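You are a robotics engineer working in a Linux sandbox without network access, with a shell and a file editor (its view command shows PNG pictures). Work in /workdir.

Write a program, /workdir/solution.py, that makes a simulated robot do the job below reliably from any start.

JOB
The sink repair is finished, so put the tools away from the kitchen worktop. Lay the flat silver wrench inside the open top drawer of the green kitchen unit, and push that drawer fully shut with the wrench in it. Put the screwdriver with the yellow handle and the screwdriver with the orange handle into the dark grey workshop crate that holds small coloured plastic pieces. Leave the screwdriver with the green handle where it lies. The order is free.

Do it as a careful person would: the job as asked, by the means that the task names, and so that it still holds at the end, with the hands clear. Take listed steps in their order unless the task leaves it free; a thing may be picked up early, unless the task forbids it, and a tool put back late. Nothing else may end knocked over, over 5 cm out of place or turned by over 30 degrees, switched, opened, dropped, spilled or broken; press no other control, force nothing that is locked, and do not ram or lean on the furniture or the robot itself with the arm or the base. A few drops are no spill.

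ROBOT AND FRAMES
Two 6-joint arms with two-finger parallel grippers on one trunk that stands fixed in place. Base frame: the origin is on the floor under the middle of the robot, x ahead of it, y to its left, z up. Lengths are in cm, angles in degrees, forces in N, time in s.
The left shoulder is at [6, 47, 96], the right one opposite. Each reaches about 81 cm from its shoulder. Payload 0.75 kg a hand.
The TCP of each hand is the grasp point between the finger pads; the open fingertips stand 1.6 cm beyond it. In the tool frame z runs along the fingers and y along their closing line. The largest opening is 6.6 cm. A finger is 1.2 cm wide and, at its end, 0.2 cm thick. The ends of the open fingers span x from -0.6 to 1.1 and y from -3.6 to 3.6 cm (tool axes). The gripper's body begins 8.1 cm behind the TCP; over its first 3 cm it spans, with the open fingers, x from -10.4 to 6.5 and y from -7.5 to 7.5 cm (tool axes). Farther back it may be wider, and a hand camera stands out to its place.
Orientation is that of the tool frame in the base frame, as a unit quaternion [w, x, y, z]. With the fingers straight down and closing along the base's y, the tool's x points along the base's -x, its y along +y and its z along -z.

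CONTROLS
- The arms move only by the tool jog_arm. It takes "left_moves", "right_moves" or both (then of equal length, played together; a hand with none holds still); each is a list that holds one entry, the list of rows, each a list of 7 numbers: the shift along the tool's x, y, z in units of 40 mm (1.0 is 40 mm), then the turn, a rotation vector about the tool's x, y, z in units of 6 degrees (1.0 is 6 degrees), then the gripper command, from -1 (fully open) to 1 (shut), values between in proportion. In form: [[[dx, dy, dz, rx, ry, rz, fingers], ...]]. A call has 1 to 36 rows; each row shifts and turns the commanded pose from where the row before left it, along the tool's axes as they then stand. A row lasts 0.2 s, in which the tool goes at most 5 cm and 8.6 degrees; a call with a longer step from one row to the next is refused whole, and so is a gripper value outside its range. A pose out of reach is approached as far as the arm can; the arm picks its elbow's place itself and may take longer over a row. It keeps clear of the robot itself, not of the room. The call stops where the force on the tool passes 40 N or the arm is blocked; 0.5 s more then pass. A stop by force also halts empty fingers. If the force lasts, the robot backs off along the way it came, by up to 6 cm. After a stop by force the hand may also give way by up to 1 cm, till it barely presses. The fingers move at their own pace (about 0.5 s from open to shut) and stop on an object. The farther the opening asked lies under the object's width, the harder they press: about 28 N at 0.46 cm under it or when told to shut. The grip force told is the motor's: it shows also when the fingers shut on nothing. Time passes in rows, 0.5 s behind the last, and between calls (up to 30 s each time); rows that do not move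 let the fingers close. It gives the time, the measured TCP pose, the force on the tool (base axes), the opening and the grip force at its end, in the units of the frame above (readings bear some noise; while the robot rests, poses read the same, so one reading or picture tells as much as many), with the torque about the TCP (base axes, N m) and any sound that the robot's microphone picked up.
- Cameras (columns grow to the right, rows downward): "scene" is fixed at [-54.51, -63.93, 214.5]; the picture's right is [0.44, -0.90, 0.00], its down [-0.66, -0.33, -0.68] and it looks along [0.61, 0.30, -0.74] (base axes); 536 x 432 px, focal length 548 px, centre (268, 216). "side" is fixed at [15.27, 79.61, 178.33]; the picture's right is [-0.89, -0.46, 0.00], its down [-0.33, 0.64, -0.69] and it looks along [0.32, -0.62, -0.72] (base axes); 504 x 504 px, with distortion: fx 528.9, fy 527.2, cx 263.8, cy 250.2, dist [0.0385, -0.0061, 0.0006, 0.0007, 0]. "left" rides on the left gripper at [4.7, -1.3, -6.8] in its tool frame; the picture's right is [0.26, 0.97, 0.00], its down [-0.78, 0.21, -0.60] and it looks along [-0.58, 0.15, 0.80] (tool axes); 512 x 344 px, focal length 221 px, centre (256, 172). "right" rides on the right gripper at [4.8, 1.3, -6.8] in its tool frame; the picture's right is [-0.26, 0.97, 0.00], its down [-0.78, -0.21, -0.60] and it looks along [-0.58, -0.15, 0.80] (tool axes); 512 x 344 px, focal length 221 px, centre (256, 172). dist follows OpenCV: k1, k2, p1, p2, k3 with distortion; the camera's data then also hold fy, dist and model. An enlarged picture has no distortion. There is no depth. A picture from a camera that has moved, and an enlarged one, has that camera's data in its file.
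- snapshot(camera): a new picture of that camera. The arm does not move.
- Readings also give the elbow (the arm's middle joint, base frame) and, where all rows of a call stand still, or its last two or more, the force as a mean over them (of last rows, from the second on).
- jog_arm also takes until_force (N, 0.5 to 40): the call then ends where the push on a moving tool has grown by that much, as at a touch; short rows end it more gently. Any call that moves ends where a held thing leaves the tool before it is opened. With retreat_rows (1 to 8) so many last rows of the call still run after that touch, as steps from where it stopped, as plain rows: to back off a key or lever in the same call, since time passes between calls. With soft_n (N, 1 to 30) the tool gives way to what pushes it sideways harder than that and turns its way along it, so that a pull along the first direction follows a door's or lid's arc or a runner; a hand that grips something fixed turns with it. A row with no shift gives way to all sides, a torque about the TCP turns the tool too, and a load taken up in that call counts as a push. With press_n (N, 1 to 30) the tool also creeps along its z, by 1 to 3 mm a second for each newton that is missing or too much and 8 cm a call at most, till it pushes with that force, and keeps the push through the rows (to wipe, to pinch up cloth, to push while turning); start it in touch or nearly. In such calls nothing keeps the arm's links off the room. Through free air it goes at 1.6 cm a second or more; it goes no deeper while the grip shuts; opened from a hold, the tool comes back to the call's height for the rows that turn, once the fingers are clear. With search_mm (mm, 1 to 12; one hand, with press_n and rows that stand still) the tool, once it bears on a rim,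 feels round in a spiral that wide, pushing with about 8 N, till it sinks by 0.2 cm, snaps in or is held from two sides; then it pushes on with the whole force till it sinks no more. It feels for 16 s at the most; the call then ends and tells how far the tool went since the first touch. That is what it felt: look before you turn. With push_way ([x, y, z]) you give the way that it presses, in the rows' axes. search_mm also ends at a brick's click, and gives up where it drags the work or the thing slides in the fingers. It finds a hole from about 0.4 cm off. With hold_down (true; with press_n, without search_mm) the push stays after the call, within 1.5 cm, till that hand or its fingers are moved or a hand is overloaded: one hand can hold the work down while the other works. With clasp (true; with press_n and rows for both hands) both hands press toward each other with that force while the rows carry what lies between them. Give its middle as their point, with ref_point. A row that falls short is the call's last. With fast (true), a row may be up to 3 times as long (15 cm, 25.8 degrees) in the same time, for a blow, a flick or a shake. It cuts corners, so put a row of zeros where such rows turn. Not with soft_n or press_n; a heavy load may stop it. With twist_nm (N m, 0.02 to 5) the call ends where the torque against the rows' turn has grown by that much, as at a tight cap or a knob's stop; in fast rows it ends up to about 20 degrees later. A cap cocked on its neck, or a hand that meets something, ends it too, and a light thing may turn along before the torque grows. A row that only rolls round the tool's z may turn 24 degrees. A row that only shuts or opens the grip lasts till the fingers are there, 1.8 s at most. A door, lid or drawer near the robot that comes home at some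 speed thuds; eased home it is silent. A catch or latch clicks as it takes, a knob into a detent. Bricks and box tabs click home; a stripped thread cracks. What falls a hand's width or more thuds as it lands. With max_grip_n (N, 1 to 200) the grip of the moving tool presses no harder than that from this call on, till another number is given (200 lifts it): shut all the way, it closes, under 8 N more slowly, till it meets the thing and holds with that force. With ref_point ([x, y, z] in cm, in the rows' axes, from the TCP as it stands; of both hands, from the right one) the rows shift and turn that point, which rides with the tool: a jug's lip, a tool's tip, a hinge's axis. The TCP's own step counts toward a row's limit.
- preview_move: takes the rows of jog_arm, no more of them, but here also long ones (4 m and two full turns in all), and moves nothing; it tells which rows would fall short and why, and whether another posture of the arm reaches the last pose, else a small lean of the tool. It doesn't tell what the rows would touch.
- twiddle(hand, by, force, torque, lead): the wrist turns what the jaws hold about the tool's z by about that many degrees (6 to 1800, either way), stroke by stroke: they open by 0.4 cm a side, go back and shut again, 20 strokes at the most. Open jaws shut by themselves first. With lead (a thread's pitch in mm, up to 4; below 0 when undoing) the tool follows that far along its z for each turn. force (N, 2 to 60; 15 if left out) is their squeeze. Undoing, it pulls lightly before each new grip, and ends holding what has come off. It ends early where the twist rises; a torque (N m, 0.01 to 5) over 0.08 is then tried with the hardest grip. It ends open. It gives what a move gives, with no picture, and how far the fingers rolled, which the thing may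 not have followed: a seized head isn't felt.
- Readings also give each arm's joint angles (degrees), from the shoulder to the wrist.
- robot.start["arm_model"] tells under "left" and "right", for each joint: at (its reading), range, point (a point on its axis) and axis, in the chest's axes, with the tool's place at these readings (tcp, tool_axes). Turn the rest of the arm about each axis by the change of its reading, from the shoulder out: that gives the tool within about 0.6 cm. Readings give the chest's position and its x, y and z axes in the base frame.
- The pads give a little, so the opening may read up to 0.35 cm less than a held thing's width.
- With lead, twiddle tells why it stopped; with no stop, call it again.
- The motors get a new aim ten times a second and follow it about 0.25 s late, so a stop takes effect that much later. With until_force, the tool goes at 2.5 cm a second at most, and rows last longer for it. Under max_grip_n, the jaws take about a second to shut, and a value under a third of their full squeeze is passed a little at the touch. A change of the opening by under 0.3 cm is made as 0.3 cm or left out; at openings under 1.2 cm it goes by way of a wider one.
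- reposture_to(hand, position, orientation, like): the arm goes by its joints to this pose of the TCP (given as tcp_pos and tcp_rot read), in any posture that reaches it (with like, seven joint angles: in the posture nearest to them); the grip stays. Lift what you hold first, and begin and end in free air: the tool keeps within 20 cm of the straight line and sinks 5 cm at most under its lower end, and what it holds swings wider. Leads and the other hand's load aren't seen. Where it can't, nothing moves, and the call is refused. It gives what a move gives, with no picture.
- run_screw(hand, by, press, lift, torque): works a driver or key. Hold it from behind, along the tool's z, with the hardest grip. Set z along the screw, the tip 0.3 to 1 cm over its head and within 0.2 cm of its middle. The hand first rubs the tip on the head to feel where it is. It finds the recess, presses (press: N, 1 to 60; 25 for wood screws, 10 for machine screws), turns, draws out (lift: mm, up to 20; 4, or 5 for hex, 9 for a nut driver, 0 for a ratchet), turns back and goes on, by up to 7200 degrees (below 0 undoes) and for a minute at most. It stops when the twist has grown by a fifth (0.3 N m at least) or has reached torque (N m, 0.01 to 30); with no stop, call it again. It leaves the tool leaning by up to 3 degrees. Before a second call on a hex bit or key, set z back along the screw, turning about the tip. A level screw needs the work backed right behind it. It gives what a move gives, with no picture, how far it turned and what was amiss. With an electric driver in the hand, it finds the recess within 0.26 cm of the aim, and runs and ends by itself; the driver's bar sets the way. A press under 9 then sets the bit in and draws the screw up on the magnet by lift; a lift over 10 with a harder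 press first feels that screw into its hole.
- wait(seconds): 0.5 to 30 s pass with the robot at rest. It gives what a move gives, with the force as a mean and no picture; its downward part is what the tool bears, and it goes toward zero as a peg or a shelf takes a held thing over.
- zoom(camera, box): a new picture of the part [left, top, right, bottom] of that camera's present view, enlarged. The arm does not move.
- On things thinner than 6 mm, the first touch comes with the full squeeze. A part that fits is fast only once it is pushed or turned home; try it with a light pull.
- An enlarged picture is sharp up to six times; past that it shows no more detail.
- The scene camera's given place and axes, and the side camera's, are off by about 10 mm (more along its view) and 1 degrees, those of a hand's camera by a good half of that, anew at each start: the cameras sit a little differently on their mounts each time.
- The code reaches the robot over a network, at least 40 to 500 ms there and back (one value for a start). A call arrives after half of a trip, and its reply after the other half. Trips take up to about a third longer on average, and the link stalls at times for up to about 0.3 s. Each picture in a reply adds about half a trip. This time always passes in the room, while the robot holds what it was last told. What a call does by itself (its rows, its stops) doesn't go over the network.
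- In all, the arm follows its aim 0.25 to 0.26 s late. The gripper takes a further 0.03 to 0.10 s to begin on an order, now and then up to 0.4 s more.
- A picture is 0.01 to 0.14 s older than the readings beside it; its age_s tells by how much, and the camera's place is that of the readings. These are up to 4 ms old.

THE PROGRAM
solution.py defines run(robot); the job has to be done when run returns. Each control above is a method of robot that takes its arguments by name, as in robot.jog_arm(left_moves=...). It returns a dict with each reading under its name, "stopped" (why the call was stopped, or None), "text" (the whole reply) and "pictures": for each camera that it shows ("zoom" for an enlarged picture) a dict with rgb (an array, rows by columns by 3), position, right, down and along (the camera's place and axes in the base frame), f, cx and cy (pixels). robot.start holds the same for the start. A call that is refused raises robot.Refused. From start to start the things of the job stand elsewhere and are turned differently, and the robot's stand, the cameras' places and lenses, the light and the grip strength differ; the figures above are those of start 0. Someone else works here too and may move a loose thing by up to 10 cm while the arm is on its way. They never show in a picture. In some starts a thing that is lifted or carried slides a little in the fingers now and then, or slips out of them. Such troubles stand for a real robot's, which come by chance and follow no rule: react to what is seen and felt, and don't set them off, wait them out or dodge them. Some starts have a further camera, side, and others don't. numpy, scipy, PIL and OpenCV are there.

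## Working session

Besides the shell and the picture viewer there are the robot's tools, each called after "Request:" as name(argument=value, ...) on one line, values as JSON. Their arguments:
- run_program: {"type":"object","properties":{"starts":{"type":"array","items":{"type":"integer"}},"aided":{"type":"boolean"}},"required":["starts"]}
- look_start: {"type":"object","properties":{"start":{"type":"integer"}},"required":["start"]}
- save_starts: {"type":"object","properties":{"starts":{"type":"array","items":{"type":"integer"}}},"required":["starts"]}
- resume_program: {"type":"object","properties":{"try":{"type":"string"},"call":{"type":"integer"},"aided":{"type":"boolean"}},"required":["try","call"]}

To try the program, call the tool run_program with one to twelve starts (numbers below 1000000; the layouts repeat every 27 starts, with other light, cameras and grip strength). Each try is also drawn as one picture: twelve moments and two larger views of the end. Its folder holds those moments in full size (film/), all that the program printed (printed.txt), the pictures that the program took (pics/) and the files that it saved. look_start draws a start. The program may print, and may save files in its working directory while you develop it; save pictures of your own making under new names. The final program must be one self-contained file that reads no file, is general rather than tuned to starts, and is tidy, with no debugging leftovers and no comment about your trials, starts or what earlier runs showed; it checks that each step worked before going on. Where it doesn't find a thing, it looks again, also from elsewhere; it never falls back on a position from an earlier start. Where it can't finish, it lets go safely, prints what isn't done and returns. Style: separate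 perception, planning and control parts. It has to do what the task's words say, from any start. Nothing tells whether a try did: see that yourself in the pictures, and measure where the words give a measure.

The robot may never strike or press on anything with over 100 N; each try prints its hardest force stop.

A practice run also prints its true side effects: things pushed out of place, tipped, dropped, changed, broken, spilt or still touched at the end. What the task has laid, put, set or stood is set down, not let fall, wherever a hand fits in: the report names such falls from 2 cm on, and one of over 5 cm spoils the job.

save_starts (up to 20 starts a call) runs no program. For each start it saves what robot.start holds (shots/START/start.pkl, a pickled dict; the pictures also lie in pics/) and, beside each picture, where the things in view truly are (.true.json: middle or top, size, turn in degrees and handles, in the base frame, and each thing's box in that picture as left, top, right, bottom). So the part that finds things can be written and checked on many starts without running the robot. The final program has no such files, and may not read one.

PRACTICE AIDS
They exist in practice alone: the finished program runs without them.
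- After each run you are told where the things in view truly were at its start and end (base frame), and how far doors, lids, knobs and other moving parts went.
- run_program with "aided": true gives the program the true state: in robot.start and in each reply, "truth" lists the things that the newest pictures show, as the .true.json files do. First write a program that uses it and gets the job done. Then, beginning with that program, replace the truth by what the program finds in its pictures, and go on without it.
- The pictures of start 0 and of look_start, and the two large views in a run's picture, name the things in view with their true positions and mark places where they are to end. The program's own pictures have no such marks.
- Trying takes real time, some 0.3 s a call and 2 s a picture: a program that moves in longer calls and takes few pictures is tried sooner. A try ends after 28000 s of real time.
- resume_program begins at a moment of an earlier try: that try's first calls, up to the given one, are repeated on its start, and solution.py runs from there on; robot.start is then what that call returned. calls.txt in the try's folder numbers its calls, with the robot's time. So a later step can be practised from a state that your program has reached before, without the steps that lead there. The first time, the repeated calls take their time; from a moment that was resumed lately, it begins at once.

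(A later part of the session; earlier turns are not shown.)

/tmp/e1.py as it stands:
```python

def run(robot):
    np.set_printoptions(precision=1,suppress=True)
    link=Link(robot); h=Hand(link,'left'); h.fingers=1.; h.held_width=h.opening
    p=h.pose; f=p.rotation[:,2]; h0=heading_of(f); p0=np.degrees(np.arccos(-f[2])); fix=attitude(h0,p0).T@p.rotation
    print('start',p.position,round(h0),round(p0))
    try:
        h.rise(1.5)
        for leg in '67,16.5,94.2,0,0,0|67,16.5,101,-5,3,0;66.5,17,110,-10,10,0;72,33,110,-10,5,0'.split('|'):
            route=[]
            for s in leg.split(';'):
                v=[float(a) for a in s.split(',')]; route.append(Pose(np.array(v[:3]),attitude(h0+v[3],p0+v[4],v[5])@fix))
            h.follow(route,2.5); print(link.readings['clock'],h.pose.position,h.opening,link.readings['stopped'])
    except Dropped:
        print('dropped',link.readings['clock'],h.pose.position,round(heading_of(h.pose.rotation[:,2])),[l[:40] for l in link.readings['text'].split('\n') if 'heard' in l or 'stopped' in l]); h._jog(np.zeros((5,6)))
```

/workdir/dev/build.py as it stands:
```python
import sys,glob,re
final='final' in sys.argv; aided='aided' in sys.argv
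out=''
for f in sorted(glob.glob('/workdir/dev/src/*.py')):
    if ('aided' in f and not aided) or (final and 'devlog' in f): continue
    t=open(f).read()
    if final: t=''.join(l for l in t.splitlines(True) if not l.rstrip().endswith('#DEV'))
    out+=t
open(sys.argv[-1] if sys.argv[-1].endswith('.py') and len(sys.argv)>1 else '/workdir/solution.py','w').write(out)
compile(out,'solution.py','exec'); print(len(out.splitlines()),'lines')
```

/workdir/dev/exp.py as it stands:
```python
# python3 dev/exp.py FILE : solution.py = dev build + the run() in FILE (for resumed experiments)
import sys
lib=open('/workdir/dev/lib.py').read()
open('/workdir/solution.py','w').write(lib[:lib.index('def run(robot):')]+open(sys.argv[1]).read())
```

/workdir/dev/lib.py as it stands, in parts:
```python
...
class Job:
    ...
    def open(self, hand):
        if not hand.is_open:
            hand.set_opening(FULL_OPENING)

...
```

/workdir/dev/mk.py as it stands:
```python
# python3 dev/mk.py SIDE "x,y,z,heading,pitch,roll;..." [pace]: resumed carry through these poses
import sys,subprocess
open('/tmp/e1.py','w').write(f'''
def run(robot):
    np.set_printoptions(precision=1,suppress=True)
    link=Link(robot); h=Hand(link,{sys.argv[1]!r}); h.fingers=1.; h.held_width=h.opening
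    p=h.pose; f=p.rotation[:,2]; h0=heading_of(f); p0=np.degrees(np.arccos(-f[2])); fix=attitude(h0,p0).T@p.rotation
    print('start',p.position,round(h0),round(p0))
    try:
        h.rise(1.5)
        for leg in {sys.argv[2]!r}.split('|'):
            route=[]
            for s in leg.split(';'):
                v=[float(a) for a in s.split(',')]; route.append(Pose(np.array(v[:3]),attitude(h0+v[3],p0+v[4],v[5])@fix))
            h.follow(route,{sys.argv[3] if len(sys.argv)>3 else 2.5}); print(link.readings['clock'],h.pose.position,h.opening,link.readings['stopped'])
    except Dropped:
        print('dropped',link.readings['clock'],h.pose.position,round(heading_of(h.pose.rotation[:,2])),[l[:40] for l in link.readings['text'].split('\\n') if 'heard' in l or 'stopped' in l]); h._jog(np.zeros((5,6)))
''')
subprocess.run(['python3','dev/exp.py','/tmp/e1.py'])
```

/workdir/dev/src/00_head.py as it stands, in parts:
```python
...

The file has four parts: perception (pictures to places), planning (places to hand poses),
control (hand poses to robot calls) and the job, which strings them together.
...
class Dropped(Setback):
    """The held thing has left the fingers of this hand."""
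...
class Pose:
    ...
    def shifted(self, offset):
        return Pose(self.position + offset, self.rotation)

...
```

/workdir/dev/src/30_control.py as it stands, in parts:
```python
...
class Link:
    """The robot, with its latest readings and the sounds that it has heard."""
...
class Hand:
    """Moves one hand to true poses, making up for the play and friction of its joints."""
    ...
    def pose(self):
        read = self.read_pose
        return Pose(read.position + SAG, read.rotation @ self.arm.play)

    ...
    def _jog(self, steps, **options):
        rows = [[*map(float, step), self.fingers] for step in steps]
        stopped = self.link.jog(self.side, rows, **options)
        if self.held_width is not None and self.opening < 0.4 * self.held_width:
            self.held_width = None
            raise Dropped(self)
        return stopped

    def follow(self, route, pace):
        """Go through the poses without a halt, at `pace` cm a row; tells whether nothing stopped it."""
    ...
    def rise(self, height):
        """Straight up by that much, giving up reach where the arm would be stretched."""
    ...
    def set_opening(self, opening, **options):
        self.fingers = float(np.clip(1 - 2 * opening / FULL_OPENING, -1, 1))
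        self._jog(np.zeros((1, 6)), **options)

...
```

Request:
resume_program(try="runs/010_start30", call=87)

```text
start 30: the program ran to its end; ended at 142 s after 6 calls; force stops 1, the hardest at 40 N; side effects: driver on the floor; picture: runs/013_start30/film.png
truly, at the start (base frame, cm): ten millimeter wrench middle [73.0, -39.7, 91.3], turned 40.0 degrees; top kitchen unit drawer inside top [59.8, -72.9, 76.8], turned -90.0 degrees; top kitchen unit drawer middle [53.2, -72.9, 78.7], slid to 32.0 (shut 0.0, open 47.5); screwdriver middle [57.0, -5.3, 92.1], turned 82.0 degrees; scrap crate middle [79.2, 40.3, 97.2], turned -8.0 degrees; screwdriver middle [57.0, 15.7, 92.1], turned 82.0 degrees; failed print middle [65.9, 48.6, 92.7], turned 75.0 degrees; failed print middle [65.6, 53.4, 92.7], turned -12.0 degrees; failed print middle [65.9, 41.9, 92.8], turned 152.0 degrees; failed print middle [63.9, 32.9, 92.9], turned 72.0 degrees
truly, at the end (base frame, cm): ten millimeter wrench middle [81.3, -69.9, 77.0], turned 1.0 degrees; top kitchen unit drawer middle [85.2, -72.9, 78.7], slid to 0.0 (shut 0.0, open 47.5); screwdriver middle [57.0, -5.3, 92.1], turned 82.0 degrees; scrap crate middle [79.2, 40.3, 97.2], turned -8.0 degrees; screwdriver middle [41.4, 56.6, 1.1], turned -111.0 degrees; failed print middle [73.6, 30.7, 92.9], turned 38.0 degrees; failed print middle [63.9, 32.9, 92.9], turned 72.0 degrees; failed print middle [68.7, 33.3, 92.9], turned -49.0 degrees; failed print middle [78.6, 32.1, 92.9], turned 150.0 degrees; failed print middle [82.3, 28.6, 92.9], turned 88.0 degrees; failed print middle [72.9, 36.5, 92.9], turned 115.0 degrees; failed print middle [83.9, 33.7, 92.9], turned 105.0 degrees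; failed print middle [80.2, 37.0, 92.9], turned -178.0 degrees; failed print middle [65.9, 41.9, 92.8], turned 152.0 degrees; failed print middle [89.4, 30.9, 92.9], turned 178.0 degrees; failed print middle [76.0, 43.0, 92.8], turned -20.0 degrees
truly, parts that move: top kitchen unit drawer slides from 0 (shut) to 475 (open) mm: 320 at the start, 0 to 320.3 on the way, 0 at the end; toaster browning dial turns from 0 (shut) to 250 (open) degrees: 100 at the start, 100 to 100 on the way, 100 at the end; second kitchen unit drawer slides from 0 (shut) to 475 (open) mm: 0 at the start, 0 to 0 on the way, 0 at the end; third kitchen unit drawer slides from 0 (shut) to 475 (open) mm: 0 at the start, 0 to 0 on the way, 0 at the end; toaster lever slides from 0 (shut) to 76 (open) mm: -0 at the start, -0 to -0 on the way, -0 at the end
start [61.6 16.6 92.1] 3 42
dropped 140.4 [66.7 16.4 96.5] 1 ['heard: thud, thud', 'stopped in row 3 (left hand): the held t']
```

```bash
cd /workdir; python3 - <<'E'
t=open('dev/mk.py').read()
t=t.replace("h.fingers=1.; h.held_width=h.opening","h.set_opening({sys.argv[4]}); h._jog(np.zeros((2,6))); print(h.opening,link.readings[h.side+'_grasp_force']); h.held_width=h.opening")
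t=t.replace("link.readings['stopped'])\n","link.readings['stopped'])\n            if link.readings['stopped'] and 'left the' in link.readings['stopped']: raise Dropped(h)\n")
open('dev/mk.py','w').write(t)
E
python3 dev/mk.py left "67,16.5,94.2,0,0,0|67,16.5,101,-5,3,0;66.5,17,110,-10,10,0;72,33,110,-10,5,0" 2.5 1.9
```

```text
(no output)
```

Request:
resume_program(try="runs/010_start30", call=85)

```text
start 30: the program ran to its end; ended at 142 s after 8 calls; force stops 1, the hardest at 40 N; side effects: driver on the floor; picture: runs/014_start30/film.png
truly, at the start (base frame, cm): ten millimeter wrench middle [73.0, -39.7, 91.3], turned 40.0 degrees; top kitchen unit drawer inside top [59.8, -72.9, 76.8], turned -90.0 degrees; top kitchen unit drawer middle [53.2, -72.9, 78.7], slid to 32.0 (shut 0.0, open 47.5); screwdriver middle [57.0, -5.3, 92.1], turned 82.0 degrees; scrap crate middle [79.2, 40.3, 97.2], turned -8.0 degrees; screwdriver middle [57.0, 15.7, 92.1], turned 82.0 degrees; failed print middle [65.9, 48.6, 92.7], turned 75.0 degrees; failed print middle [65.6, 53.4, 92.7], turned -12.0 degrees; failed print middle [65.9, 41.9, 92.8], turned 152.0 degrees; failed print middle [63.9, 32.9, 92.9], turned 72.0 degrees
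truly, at the end (base frame, cm): ten millimeter wrench middle [81.3, -69.9, 77.0], turned 1.0 degrees; top kitchen unit drawer middle [85.2, -72.9, 78.7], slid to 0.0 (shut 0.0, open 47.5); screwdriver middle [57.0, -5.3, 92.1], turned 82.0 degrees; scrap crate middle [79.2, 40.3, 97.2], turned -8.0 degrees; screwdriver middle [60.7, 23.2, 1.1], turned 37.0 degrees; failed print middle [73.6, 30.7, 92.9], turned 38.0 degrees; failed print middle [63.9, 32.9, 92.9], turned 72.0 degrees; failed print middle [68.7, 33.3, 92.9], turned -49.0 degrees; failed print middle [78.6, 32.1, 92.9], turned 150.0 degrees; failed print middle [82.3, 28.6, 92.9], turned 88.0 degrees; failed print middle [72.9, 36.5, 92.9], turned 115.0 degrees; failed print middle [83.9, 33.7, 92.9], turned 105.0 degrees; failed print middle [80.2, 37.0, 92.9], turned -178.0 degrees; failed print middle [65.9, 41.9, 92.8], turned 152.0 degrees; failed print middle [89.4, 30.9, 92.9], turned 178.0 degrees; failed print middle [76.0, 43.0, 92.8], turned -20.0 degrees
truly, parts that move: top kitchen unit drawer slides from 0 (shut) to 475 (open) mm: 320 at the start, 0 to 320.3 on the way, 0 at the end; toaster browning dial turns from 0 (shut) to 250 (open) degrees: 100 at the start, 100 to 100 on the way, 100 at the end; second kitchen unit drawer slides from 0 (shut) to 475 (open) mm: 0 at the start, 0 to 0 on the way, 0 at the end; third kitchen unit drawer slides from 0 (shut) to 475 (open) mm: 0 at the start, 0 to 0 on the way, 0 at the end; toaster lever slides from 0 (shut) to 76 (open) mm: -0 at the start, -0 to -0 on the way, -0 at the end
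2.15 15.6
start [61.6 16.6 92.1] 3 42
140.2 [66.8 16.4 96.7] 1.92 stopped in row 3 (left hand): the held thing left the tool; the commanded pose is now the measured one
dropped 140.2 [66.8 16.4 96.7] 2 ['heard: thud, thud', 'stopped in row 3 (left hand): the held t']
```

```bash
cd /workdir; ls runs/014_start30/film runs/013_start30/film runs/012_start41/film; tail -9 runs/014_start30/calls.txt
```

```text
runs/012_start41/film:
00_0s.png
01_21s.png
02_39s.png
03_60s.png
04_78s.png
05_99s.png
06_111s.png
07_131s.png
08_155s.png
09_183s.png
10_219s.png
11_246s.png

runs/013_start30/film:
00_0s.png
01_11s.png
02_23s.png
03_41s.png
04_53s.png
05_63s.png
06_78s.png
07_90s.png
08_100s.png
09_117s.png
10_131s.png
11_142s.png

runs/014_start30/film:
00_0s.png
01_11s.png
02_23s.png
03_41s.png
04_53s.png
05_63s.png
06_78s.png
07_90s.png
08_100s.png
09_117s.png
10_131s.png
11_142s.png
85 132.1 s jog_arm
86 133.3 s jog_arm
87 134.4 s jog_arm
88 135.5 s jog_arm
89 136.5 s jog_arm
90 137.5 s jog_arm
91 138.6 s jog_arm
92 140.2 s jog_arm
93 141.8 s jog_arm
```

View /workdir/runs/014_start30/film.png

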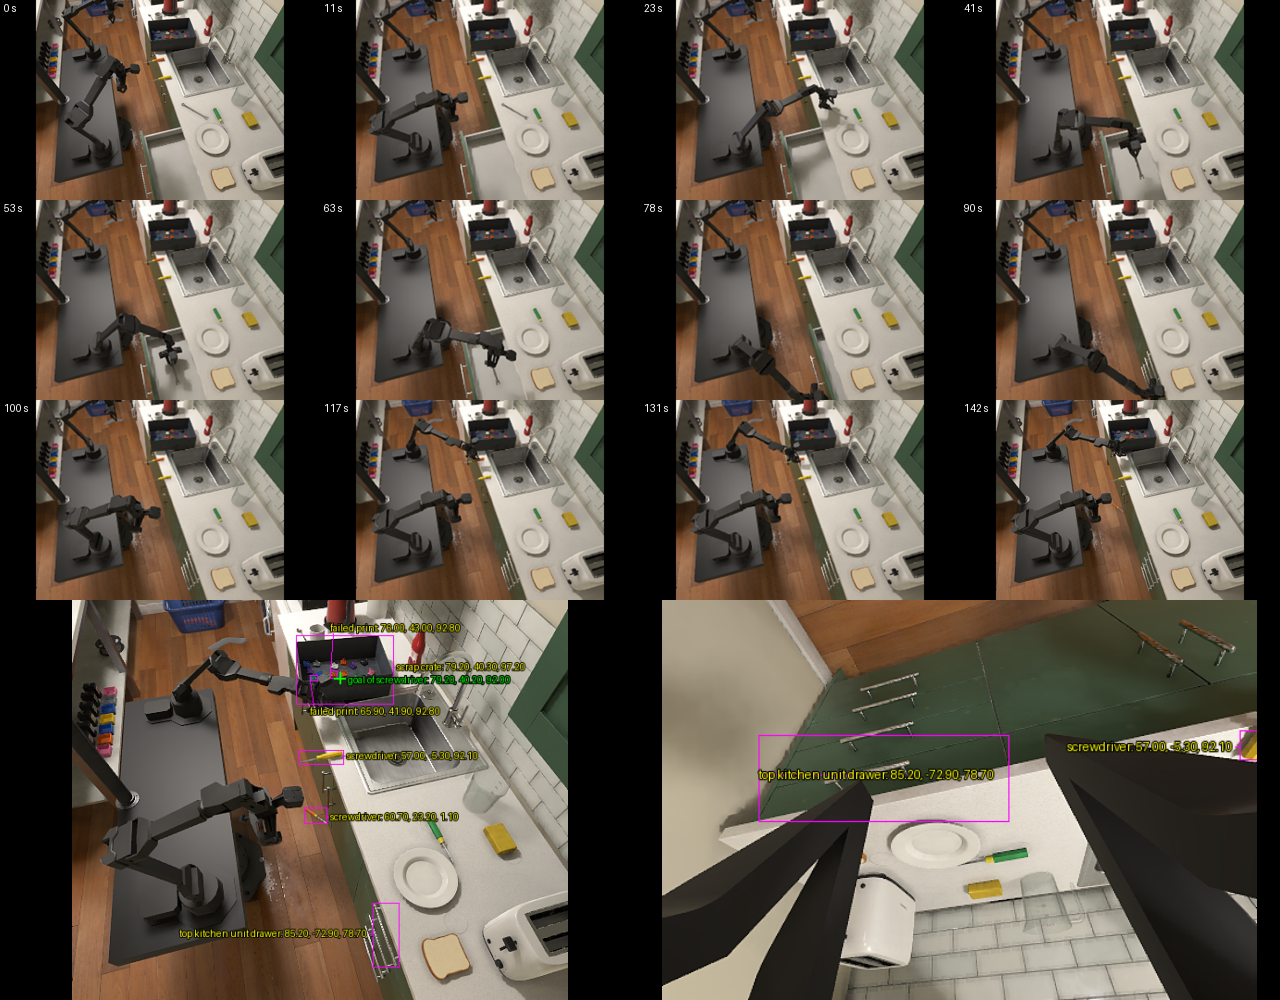

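```bash
cd /workdir; cat > /tmp/e1.py <<'E'
def run(robot):
    np.set_printoptions(precision=1,suppress=True)
    link=Link(robot); h=Hand(link,'left'); h.set_opening(0); h._jog(np.zeros((2,6))); h.held_width=h.opening; p=h.pose; ims=[]
    def pic():
        im=robot.snapshot(camera='left')['pictures']['left']['rgb'].copy(); cv2.putText(im,'%.1f %s w%.2f'%(link.readings['clock'],h.pose.position,h.opening),(3,330),0,.55,(0,255,255),1); ims.append(im); print(link.readings['clock'],h.pose.position,h.opening,link.readings['left_grasp_force'])
    try:
        pic(); h.rise(1.5); pic()
        for d in ((5.3,0,1.9),(5.3,0,3),(5.3,0,4),(5.3,0,5),(5.3,0,6),(5.3,0,7),(5,0,8),(5,0,9)):
            h.follow([p.shifted(np.array(d))],2.5); pic()
    except Dropped:
        print([l[:40] for l in link.readings['text'].split('\n') if 'heard' in l or 'stopped' in l]); pic()
    ims=(ims[:1]+ims[1:][-5:]+[0*ims[0]]*6)[:6]
    cv2.imwrite('held.png',np.vstack([np.hstack(ims[:3]),np.hstack(ims[3:])])[...,::-1])
E
python3 dev/exp.py /tmp/e1.py
```

```text
(no output)
```

Request:
resume_program(try="runs/010_start30", call=85)

```text
start 30: the program ran to its end; ended at 149 s after 24 calls; force stops 0; side effects: driver is still touched; picture: runs/015_start30/film.png
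truly, at the start (base frame, cm): ten millimeter wrench middle [73.0, -39.7, 91.3], turned 40.0 degrees; top kitchen unit drawer inside top [59.8, -72.9, 76.8], turned -90.0 degrees; top kitchen unit drawer middle [53.2, -72.9, 78.7], slid to 32.0 (shut 0.0, open 47.5); screwdriver middle [57.0, -5.3, 92.1], turned 82.0 degrees; scrap crate middle [79.2, 40.3, 97.2], turned -8.0 degrees; screwdriver middle [57.0, 15.7, 92.1], turned 82.0 degrees; failed print middle [65.9, 48.6, 92.7], turned 75.0 degrees; failed print middle [65.6, 53.4, 92.7], turned -12.0 degrees; failed print middle [65.9, 41.9, 92.8], turned 152.0 degrees; failed print middle [63.9, 32.9, 92.9], turned 72.0 degrees
truly, at the end (base frame, cm): top kitchen unit drawer middle [85.2, -72.9, 78.7], slid to 0.0 (shut 0.0, open 47.5); screwdriver middle [57.0, -5.3, 92.1], turned 82.0 degrees; scrap crate middle [79.2, 40.3, 97.2], turned -8.0 degrees; screwdriver middle [61.9, 15.9, 100.1], turned 100.0 degrees; failed print middle [73.6, 30.7, 92.9], turned 38.0 degrees; failed print middle [63.9, 32.9, 92.9], turned 72.0 degrees; failed print middle [68.7, 33.3, 92.9], turned -49.0 degrees; failed print middle [78.6, 32.1, 92.9], turned 150.0 degrees; failed print middle [82.3, 28.6, 92.9], turned 88.0 degrees; failed print middle [72.9, 36.5, 92.9], turned 115.0 degrees; failed print middle [83.9, 33.7, 92.9], turned 105.0 degrees; failed print middle [80.2, 37.0, 92.9], turned -178.0 degrees; failed print middle [65.9, 41.9, 92.8], turned 152.0 degrees; failed print middle [89.4, 30.9, 92.9], turned 178.0 degrees; failed print middle [76.0, 43.0, 92.8], turned -20.0 degrees; failed print middle [80.7, 41.8, 92.8], turned 8.0 degrees
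truly, parts that move: top kitchen unit drawer slides from 0 (shut) to 475 (open) mm: 320 at the start, 0 to 320 on the way, 0 at the end
134.7 [61.6 16.6 92.1] 2.15 32.4
139.0 [61.8 16.6 93.3] 2.15 33.1
140.7 [66.7 16.2 97.1] 2.15 32.8
141.8 [67.  16.6 95.1] 2.15 33.1
142.7 [67.  16.8 95.8] 2.11 32.8
143.7 [67.  16.7 97.5] 2.11 32.4
144.8 [66.9 16.5 98. ] 2.11 32.8
146.2 [67.  16.5 99.2] 2.11 32.7
147.2 [66.8 16.5 99.2] 2.11 32.9
148.6 [ 66.5  16.5 100. ] 2.11 32.5
```

View /workdir/runs/015_start30/held.png

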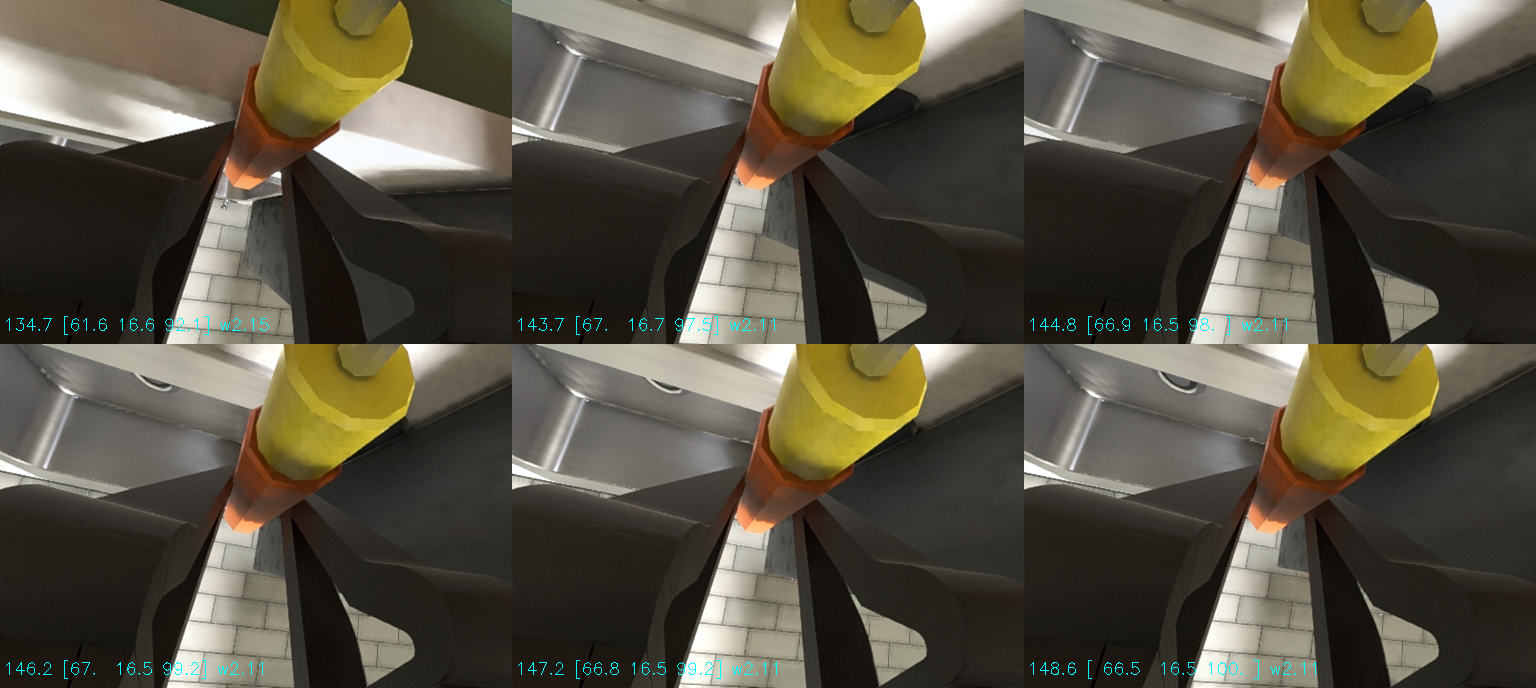

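```bash
cd /workdir; python3 - <<'E'
t=open('dev/mk.py').read()
t=t.replace("h.set_opening({sys.argv[4]});","h.set_opening({sys.argv[4]},max_grip_n={sys.argv[5]});")
open('dev/mk.py','w').write(t)
E
python3 dev/mk.py left "67,16.5,94.2,0,0,0|67,16.5,101,-5,3,0;66.5,17,110,-10,10,0;72,33,110,-10,5,0" 2.5 0 5
```

```text
(no output)
```

Request:
resume_program(try="runs/010_start30", call=85)

```text
start 30: the program ran to its end; ended at 144 s after 7 calls; force stops 1, the hardest at 40 N; side effects: driver is still touched; picture: runs/016_start30/film.png
truly, at the start (base frame, cm): ten millimeter wrench middle [73.0, -39.7, 91.3], turned 40.0 degrees; top kitchen unit drawer inside top [59.8, -72.9, 76.8], turned -90.0 degrees; top kitchen unit drawer middle [53.2, -72.9, 78.7], slid to 32.0 (shut 0.0, open 47.5); screwdriver middle [57.0, -5.3, 92.1], turned 82.0 degrees; scrap crate middle [79.2, 40.3, 97.2], turned -8.0 degrees; screwdriver middle [57.0, 15.7, 92.1], turned 82.0 degrees; failed print middle [65.9, 48.6, 92.7], turned 75.0 degrees; failed print middle [65.6, 53.4, 92.7], turned -12.0 degrees; failed print middle [65.9, 41.9, 92.8], turned 152.0 degrees; failed print middle [63.9, 32.9, 92.9], turned 72.0 degrees
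truly, at the end (base frame, cm): top kitchen unit drawer middle [85.2, -72.9, 78.7], slid to 0.0 (shut 0.0, open 47.5); screwdriver middle [57.0, -5.3, 92.1], turned 82.0 degrees; scrap crate middle [79.2, 40.3, 97.2], turned -8.0 degrees; screwdriver middle [63.7, 20.4, 106.3], turned -3.0 degrees; failed print middle [73.6, 30.7, 92.9], turned 38.0 degrees; failed print middle [68.7, 33.3, 92.9], turned -49.0 degrees; failed print middle [63.9, 32.9, 92.9], turned 72.0 degrees; failed print middle [78.6, 32.1, 92.9], turned 150.0 degrees; failed print middle [82.3, 28.6, 92.9], turned 88.0 degrees; failed print middle [72.9, 36.5, 92.9], turned 115.0 degrees; failed print middle [80.2, 37.0, 92.9], turned -178.0 degrees; failed print middle [83.9, 33.7, 92.9], turned 105.0 degrees; failed print middle [65.9, 41.9, 92.8], turned 152.0 degrees; failed print middle [89.4, 30.9, 92.9], turned 178.0 degrees; failed print middle [76.0, 43.0, 92.8], turned -20.0 degrees; failed print middle [80.7, 41.8, 92.8], turned 8.0 degrees
truly, parts that move: top kitchen unit drawer slides from 0 (shut) to 475 (open) mm: 320 at the start, 0 to 320 on the way, 0 at the end
2.18 6.9
start [61.5 16.4 92.1] 3 41
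141.5 [67.  16.4 96.6] 2.18 None
144.0 [ 68.   20.1 107.2] 2.18 stopped in row 10 (left hand): the force on the tool passed its limit at 40 N (the readings are from after the stop); the commanded pose is now the measured one
```

```bash
cd /workdir; python3 dev/mk.py right "62.5,-5,95,0,0,0;62.5,-5,97,0,0,0|62,-8,100,0,0,0|61,-10,104,0,0,0" 2.5 0 5
```

```text
(no output)
```

Request:
resume_program(try="runs/010_start41", call=123)

```text
start 41: the program ran to its end; ended at 248 s after 6 calls; force stops 2, the hardest at 40 N; side effects: screwdriver was let fall 3 cm into its place; picture: runs/017_start41/film.png
truly, at the start (base frame, cm): ten millimeter wrench middle [71.3, -38.1, 91.3], turned -163.0 degrees; top kitchen unit drawer inside top [54.8, -72.9, 76.8], turned -90.0 degrees; top kitchen unit drawer middle [48.2, -72.9, 78.7], slid to 32.0 (shut 0.0, open 47.5); screwdriver middle [52.0, -5.3, 92.1], turned 82.0 degrees; scrap crate middle [78.5, 48.6, 97.0], turned 178.0 degrees; screwdriver middle [52.0, 15.7, 92.1], turned 82.0 degrees; failed print middle [62.3, 52.5, 92.6], turned 151.0 degrees; failed print middle [63.8, 47.8, 92.6], turned 50.0 degrees; failed print middle [62.7, 57.9, 92.6], turned 1.0 degrees; failed print middle [65.2, 39.2, 92.6], turned 120.0 degrees
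truly, at the end (base frame, cm): ten millimeter wrench middle [75.6, -69.6, 77.0], turned 178.0 degrees; top kitchen unit drawer middle [80.2, -72.9, 78.7], slid to -0.0 (shut 0.0, open 47.5); screwdriver middle [56.9, -1.3, 92.1], turned 105.0 degrees; scrap crate middle [78.5, 48.6, 97.0], turned 178.0 degrees; screwdriver middle [69.2, 43.4, 92.6], turned 119.0 degrees; failed print middle [62.3, 52.5, 92.6], turned 151.0 degrees; failed print middle [63.8, 47.8, 92.6], turned 50.0 degrees; failed print middle [62.7, 57.9, 92.6], turned 1.0 degrees; failed print middle [65.3, 39.0, 92.6], turned 119.0 degrees; failed print middle [67.4, 56.8, 92.6], turned 4.0 degrees; failed print middle [70.7, 50.1, 92.6], turned -19.0 degrees; failed print middle [75.1, 37.6, 92.6], turned -24.0 degrees
truly, parts that move: top kitchen unit drawer slides from 0 (shut) to 475 (open) mm: 320 at the start, 0 to 320 on the way, -0 at the end; toaster browning dial turns from 0 (shut) to 250 (open) degrees: 100 at the start, 100 to 100 on the way, 100 at the end; second kitchen unit drawer slides from 0 (shut) to 475 (open) mm: 0 at the start, 0 to 0 on the way, 0 at the end; third kitchen unit drawer slides from 0 (shut) to 475 (open) mm: 0 at the start, 0 to 0 on the way, 0 at the end; toaster lever slides from 0 (shut) to 76 (open) mm: -0 at the start, -0 to -0 on the way, -0 at the end
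2.24 4.2
start [56.4 -5.7 92.3] 2 42
dropped 245.5 [61.3 -4.8 95.7] 4 ['stopped in row 4 (right hand): the held ']
```

```bash
cd /workdir && python3 dev/build.py && python3 dev/build.py dev/lib.py && wc -l dev/src/*.py && cat dev/src/00_head.py dev/src/01_devlog.py
```

```text
1689 lines
1689 lines
  177 dev/src/00_head.py
   19 dev/src/01_devlog.py
  149 dev/src/10_views.py
  274 dev/src/12_finders.py
  476 dev/src/20_planning.py
  144 dev/src/30_control.py
  450 dev/src/40_job.py
 1689 total
"""Put the tools away: the wrench into the drawer, two screwdrivers into the crate.

The file has four parts: perception (pictures to places), planning (places to hand poses),
control (hand poses to robot calls) and the job, which strings them together.
Lengths are in cm and angles in degrees, in the base frame unless said otherwise.
"""
from contextlib import suppress
from dataclasses import dataclass, replace
from functools import partial

import cv2
import numpy as np
from scipy import ndimage, optimize
from scipy.spatial.transform import Rotation

# Sizes of the furniture and the things.
WORKTOP = 91.0                  # height of the worktop
SLAB = 3.0                      # its thickness
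LANE = 5.0                      # from its edge to the middle of the strip before the sink
DRAWER_TOP, DRAWER_FLOOR = 87.6, 76.8
DRAWER_WIDTH, PANEL = 60.0, 1.9  # width and thickness of the drawer's front
DRAWER_WALL = 3.5               # from the drawer's outside to its inside
PULL_HEIGHT, PULL_LENGTH = 80.5, 20.0
RECESS = 4.5                    # how far the shut front stands behind the worktop's edge
CRATE_SIZE, CRATE_RIM, CRATE_FLOOR = np.array([40.0, 30.0]), 103.1, 91.5
CRATE_TAPER, PIECE_HEIGHT = 0.5, 2.4
WRENCH_LENGTH, WRENCH_WIDTH, WRENCH_HEAD, WRENCH_THICKNESS = 21.1, 1.35, 2.3, 0.6
HANDLE_LENGTH, HANDLE_RADIUS = 9.0, 1.08
COLLAR_LENGTH, COLLAR_RADIUS, SHAFT_LENGTH = 2.1, 0.85, 6.9

# Sizes of the robot.
FULL_OPENING, FINGERTIP = 6.6, 1.6
SAG = np.array([0.0, 0.0, -0.4])  # the loaded joints leave the hand this far from its reading
STAND_FRONT, STAND_SIDE, STAND_TOP = 18.0, 61.0, 84.0

UP = np.array([0.0, 0.0, 1.0])
AHEAD = np.array([1.0, 0.0, 0.0])


class Setback(Exception):
    """A step did not work out; the job may look again and retry."""


class OutOfReach(Setback):
    """No pose or way serves the purpose."""


class Dropped(Setback):
    """The held thing has left the fingers of this hand."""

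    def __init__(self, hand):
        super().__init__("it slipped out of the fingers")
        self.hand = hand


def heading_vector(heading):
    """Level unit vector(s) pointing along a heading."""
    angle = np.radians(heading)
    return np.stack([np.cos(angle), np.sin(angle), np.zeros_like(angle)], axis=-1)


def heading_of(vector):
    return np.degrees(np.arctan2(vector[..., 1], vector[..., 0]))


def wrap(angle, period=360.0):
    return (angle + period / 2) % period - period / 2


def length(vector):
    return np.linalg.norm(vector, axis=-1)


def unit(vector):
    return vector / length(vector)[..., None]


def combinations(*axes):
    """Every combination of the given values, as one flat array for each axis."""
    return [grid.ravel() for grid in np.meshgrid(*axes, indexing="ij")]


def box_points(xs, ys, zs):
    return np.stack(combinations(xs, ys, zs), axis=-1)


def box_corners(size, height, taper=0.0):
    """Of a box that stands on the origin: the top corners anticlockwise, then those under them."""
    signs = np.array([[1, -1], [1, 1], [-1, 1], [-1, -1]])
    half = np.array(size) / 2
    return np.block([[signs * half, np.full((4, 1), height)], [signs * (half - taper), np.zeros((4, 1))]])


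def placed(points, middles, headings):
    """A thing's own points at each of a batch of places and headings."""
    along, across = heading_vector(headings)[:, None], heading_vector(headings + 90)[:, None]
    return middles[:, None] + points[:, :1] * along + points[:, 1:2] * across + points[:, 2:] * UP


CRATE_CORNERS = box_corners(CRATE_SIZE, CRATE_RIM - WORKTOP, CRATE_TAPER)


@dataclass
class Thing:
    """Something that lies level. A screwdriver's middle is that of its handle,
    and its heading points from the blade to the butt."""
    middle: np.ndarray
    heading: float
    score: float = 1.0

    @property
    def axes(self):
        return Rotation.from_euler("z", self.heading, degrees=True).as_matrix()

    def to_world(self, points):
        return self.middle + points @ self.axes.T

    def to_own(self, points):
        return (points - self.middle) @ self.axes


@dataclass
class Drawer:
    front: float    # x of the front's outer face
    middle: float   # y of its middle


@dataclass
class Zone:
    """A level rectangle in which to look for a thing, and about which heading it has if known."""
    low: np.ndarray     # least x and y
    high: np.ndarray
    height: float
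    heading: float = None
    admits: object = None   # points -> whether they count, where not all of the rectangle does

    @classmethod
    def around(cls, point, reach, height, heading=None, admits=None):
        return cls(point[:2] - reach, point[:2] + reach, height, heading, admits)

    @property
    def doubt(self):
        """How much hidden parts count against a fit: little where the thing was seen before."""
        return 0.5 if self.heading is None else 0.1

    def holds(self, points):
        inside = ((points[..., :2] >= self.low) & (points[..., :2] <= self.high)).all(-1)
        return inside if self.admits is None else inside & self.admits(points)


@dataclass
class Pose:
    """Place and axes of a hand's TCP; both may hold a batch of poses."""
    position: np.ndarray
    rotation: np.ndarray

    def __getitem__(self, index):
        return Pose(self.position[index], self.rotation[index])

    def shifted(self, offset):
        return Pose(self.position + offset, self.rotation)

    def carry(self, points):
        """Where points that ride with the tool are."""
        return self.position[..., None, :] + points @ np.swapaxes(self.rotation, -1, -2)

    def towards(self, goal, fractions):
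        """Poses at these fractions of the straight way to the goal."""
        fractions = np.asarray(fractions, float)[:, None]
        turn = Rotation.from_matrix(self.rotation.T @ goal.rotation).as_rotvec()
        return Pose(self.position + fractions * (goal.position - self.position),
                    self.rotation @ Rotation.from_rotvec(fractions * turn).as_matrix())

    def distance(self, goal):
        """Length and angle of the way to the goal."""
        turn = Rotation.from_matrix(self.rotation.T @ goal.rotation).magnitude()
        return length(goal.position - self.position), np.degrees(turn)


import pickle, time  #DEV
class _Log:  #DEV
    def __init__(s): s.lines = []; s.pics = []; s.tag = ''; s.truth = None; s.views = {}; s.best = 0.  #DEV
    def __call__(s, *a):  #DEV
        with np.printoptions(precision=2, suppress=True, linewidth=200): s.lines.append(' '.join(('%.2f' % x) if isinstance(x, float) else str(x) for x in a))  #DEV
    def jog(s, side, rows, options, r, res):  #DEV
        if 'truth' in r: s.truth = r['truth']  #DEV
        extra = [l for l in r['text'].split('\n') if not l.startswith(('left', 'right', 'chest', 'clock', 'stops so'))]  #DEV
        s('    jog', r['clock'], side[0], len(rows), {k: v for k, v in options.items() if k != 'push_way'} or '', r[side + '_tcp_pos'], 'F', r[side + '_contact_force'], 'w', r[side + '_width'], 'res %.1f' % res, extra or '')  #DEV
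    def pic(s, r, readings):  #DEV
        if 'truth' in r: s.truth = r['truth']  #DEV
        s.pics.append((s.tag, r['pictures'], r.get('truth'), {k: v for k, v in readings.items() if k not in ('pictures', 'text', 'truth', 'arm_model')})); return r  #DEV
    def view(s, v, hand):  #DEV
        s('  view', len(s.pics) - 1, s.tag, hand.side, 'play', Rotation.from_matrix(hand.arm.play).as_rotvec(degrees=True), 'mount', (v.position - hand.pose.position) @ hand.pose.rotation); s.views[len(s.pics) - 1] = (v.position, v.axes, np.packbits(v.hidden))  #DEV
    def save(s):  #DEV
        open('log.txt', 'w').write('\n'.join(s.lines) + '\n'); pickle.dump((s.pics, s.views), open('pics.pkl', 'wb'))  #DEV
LOG = _Log()  #DEV
```

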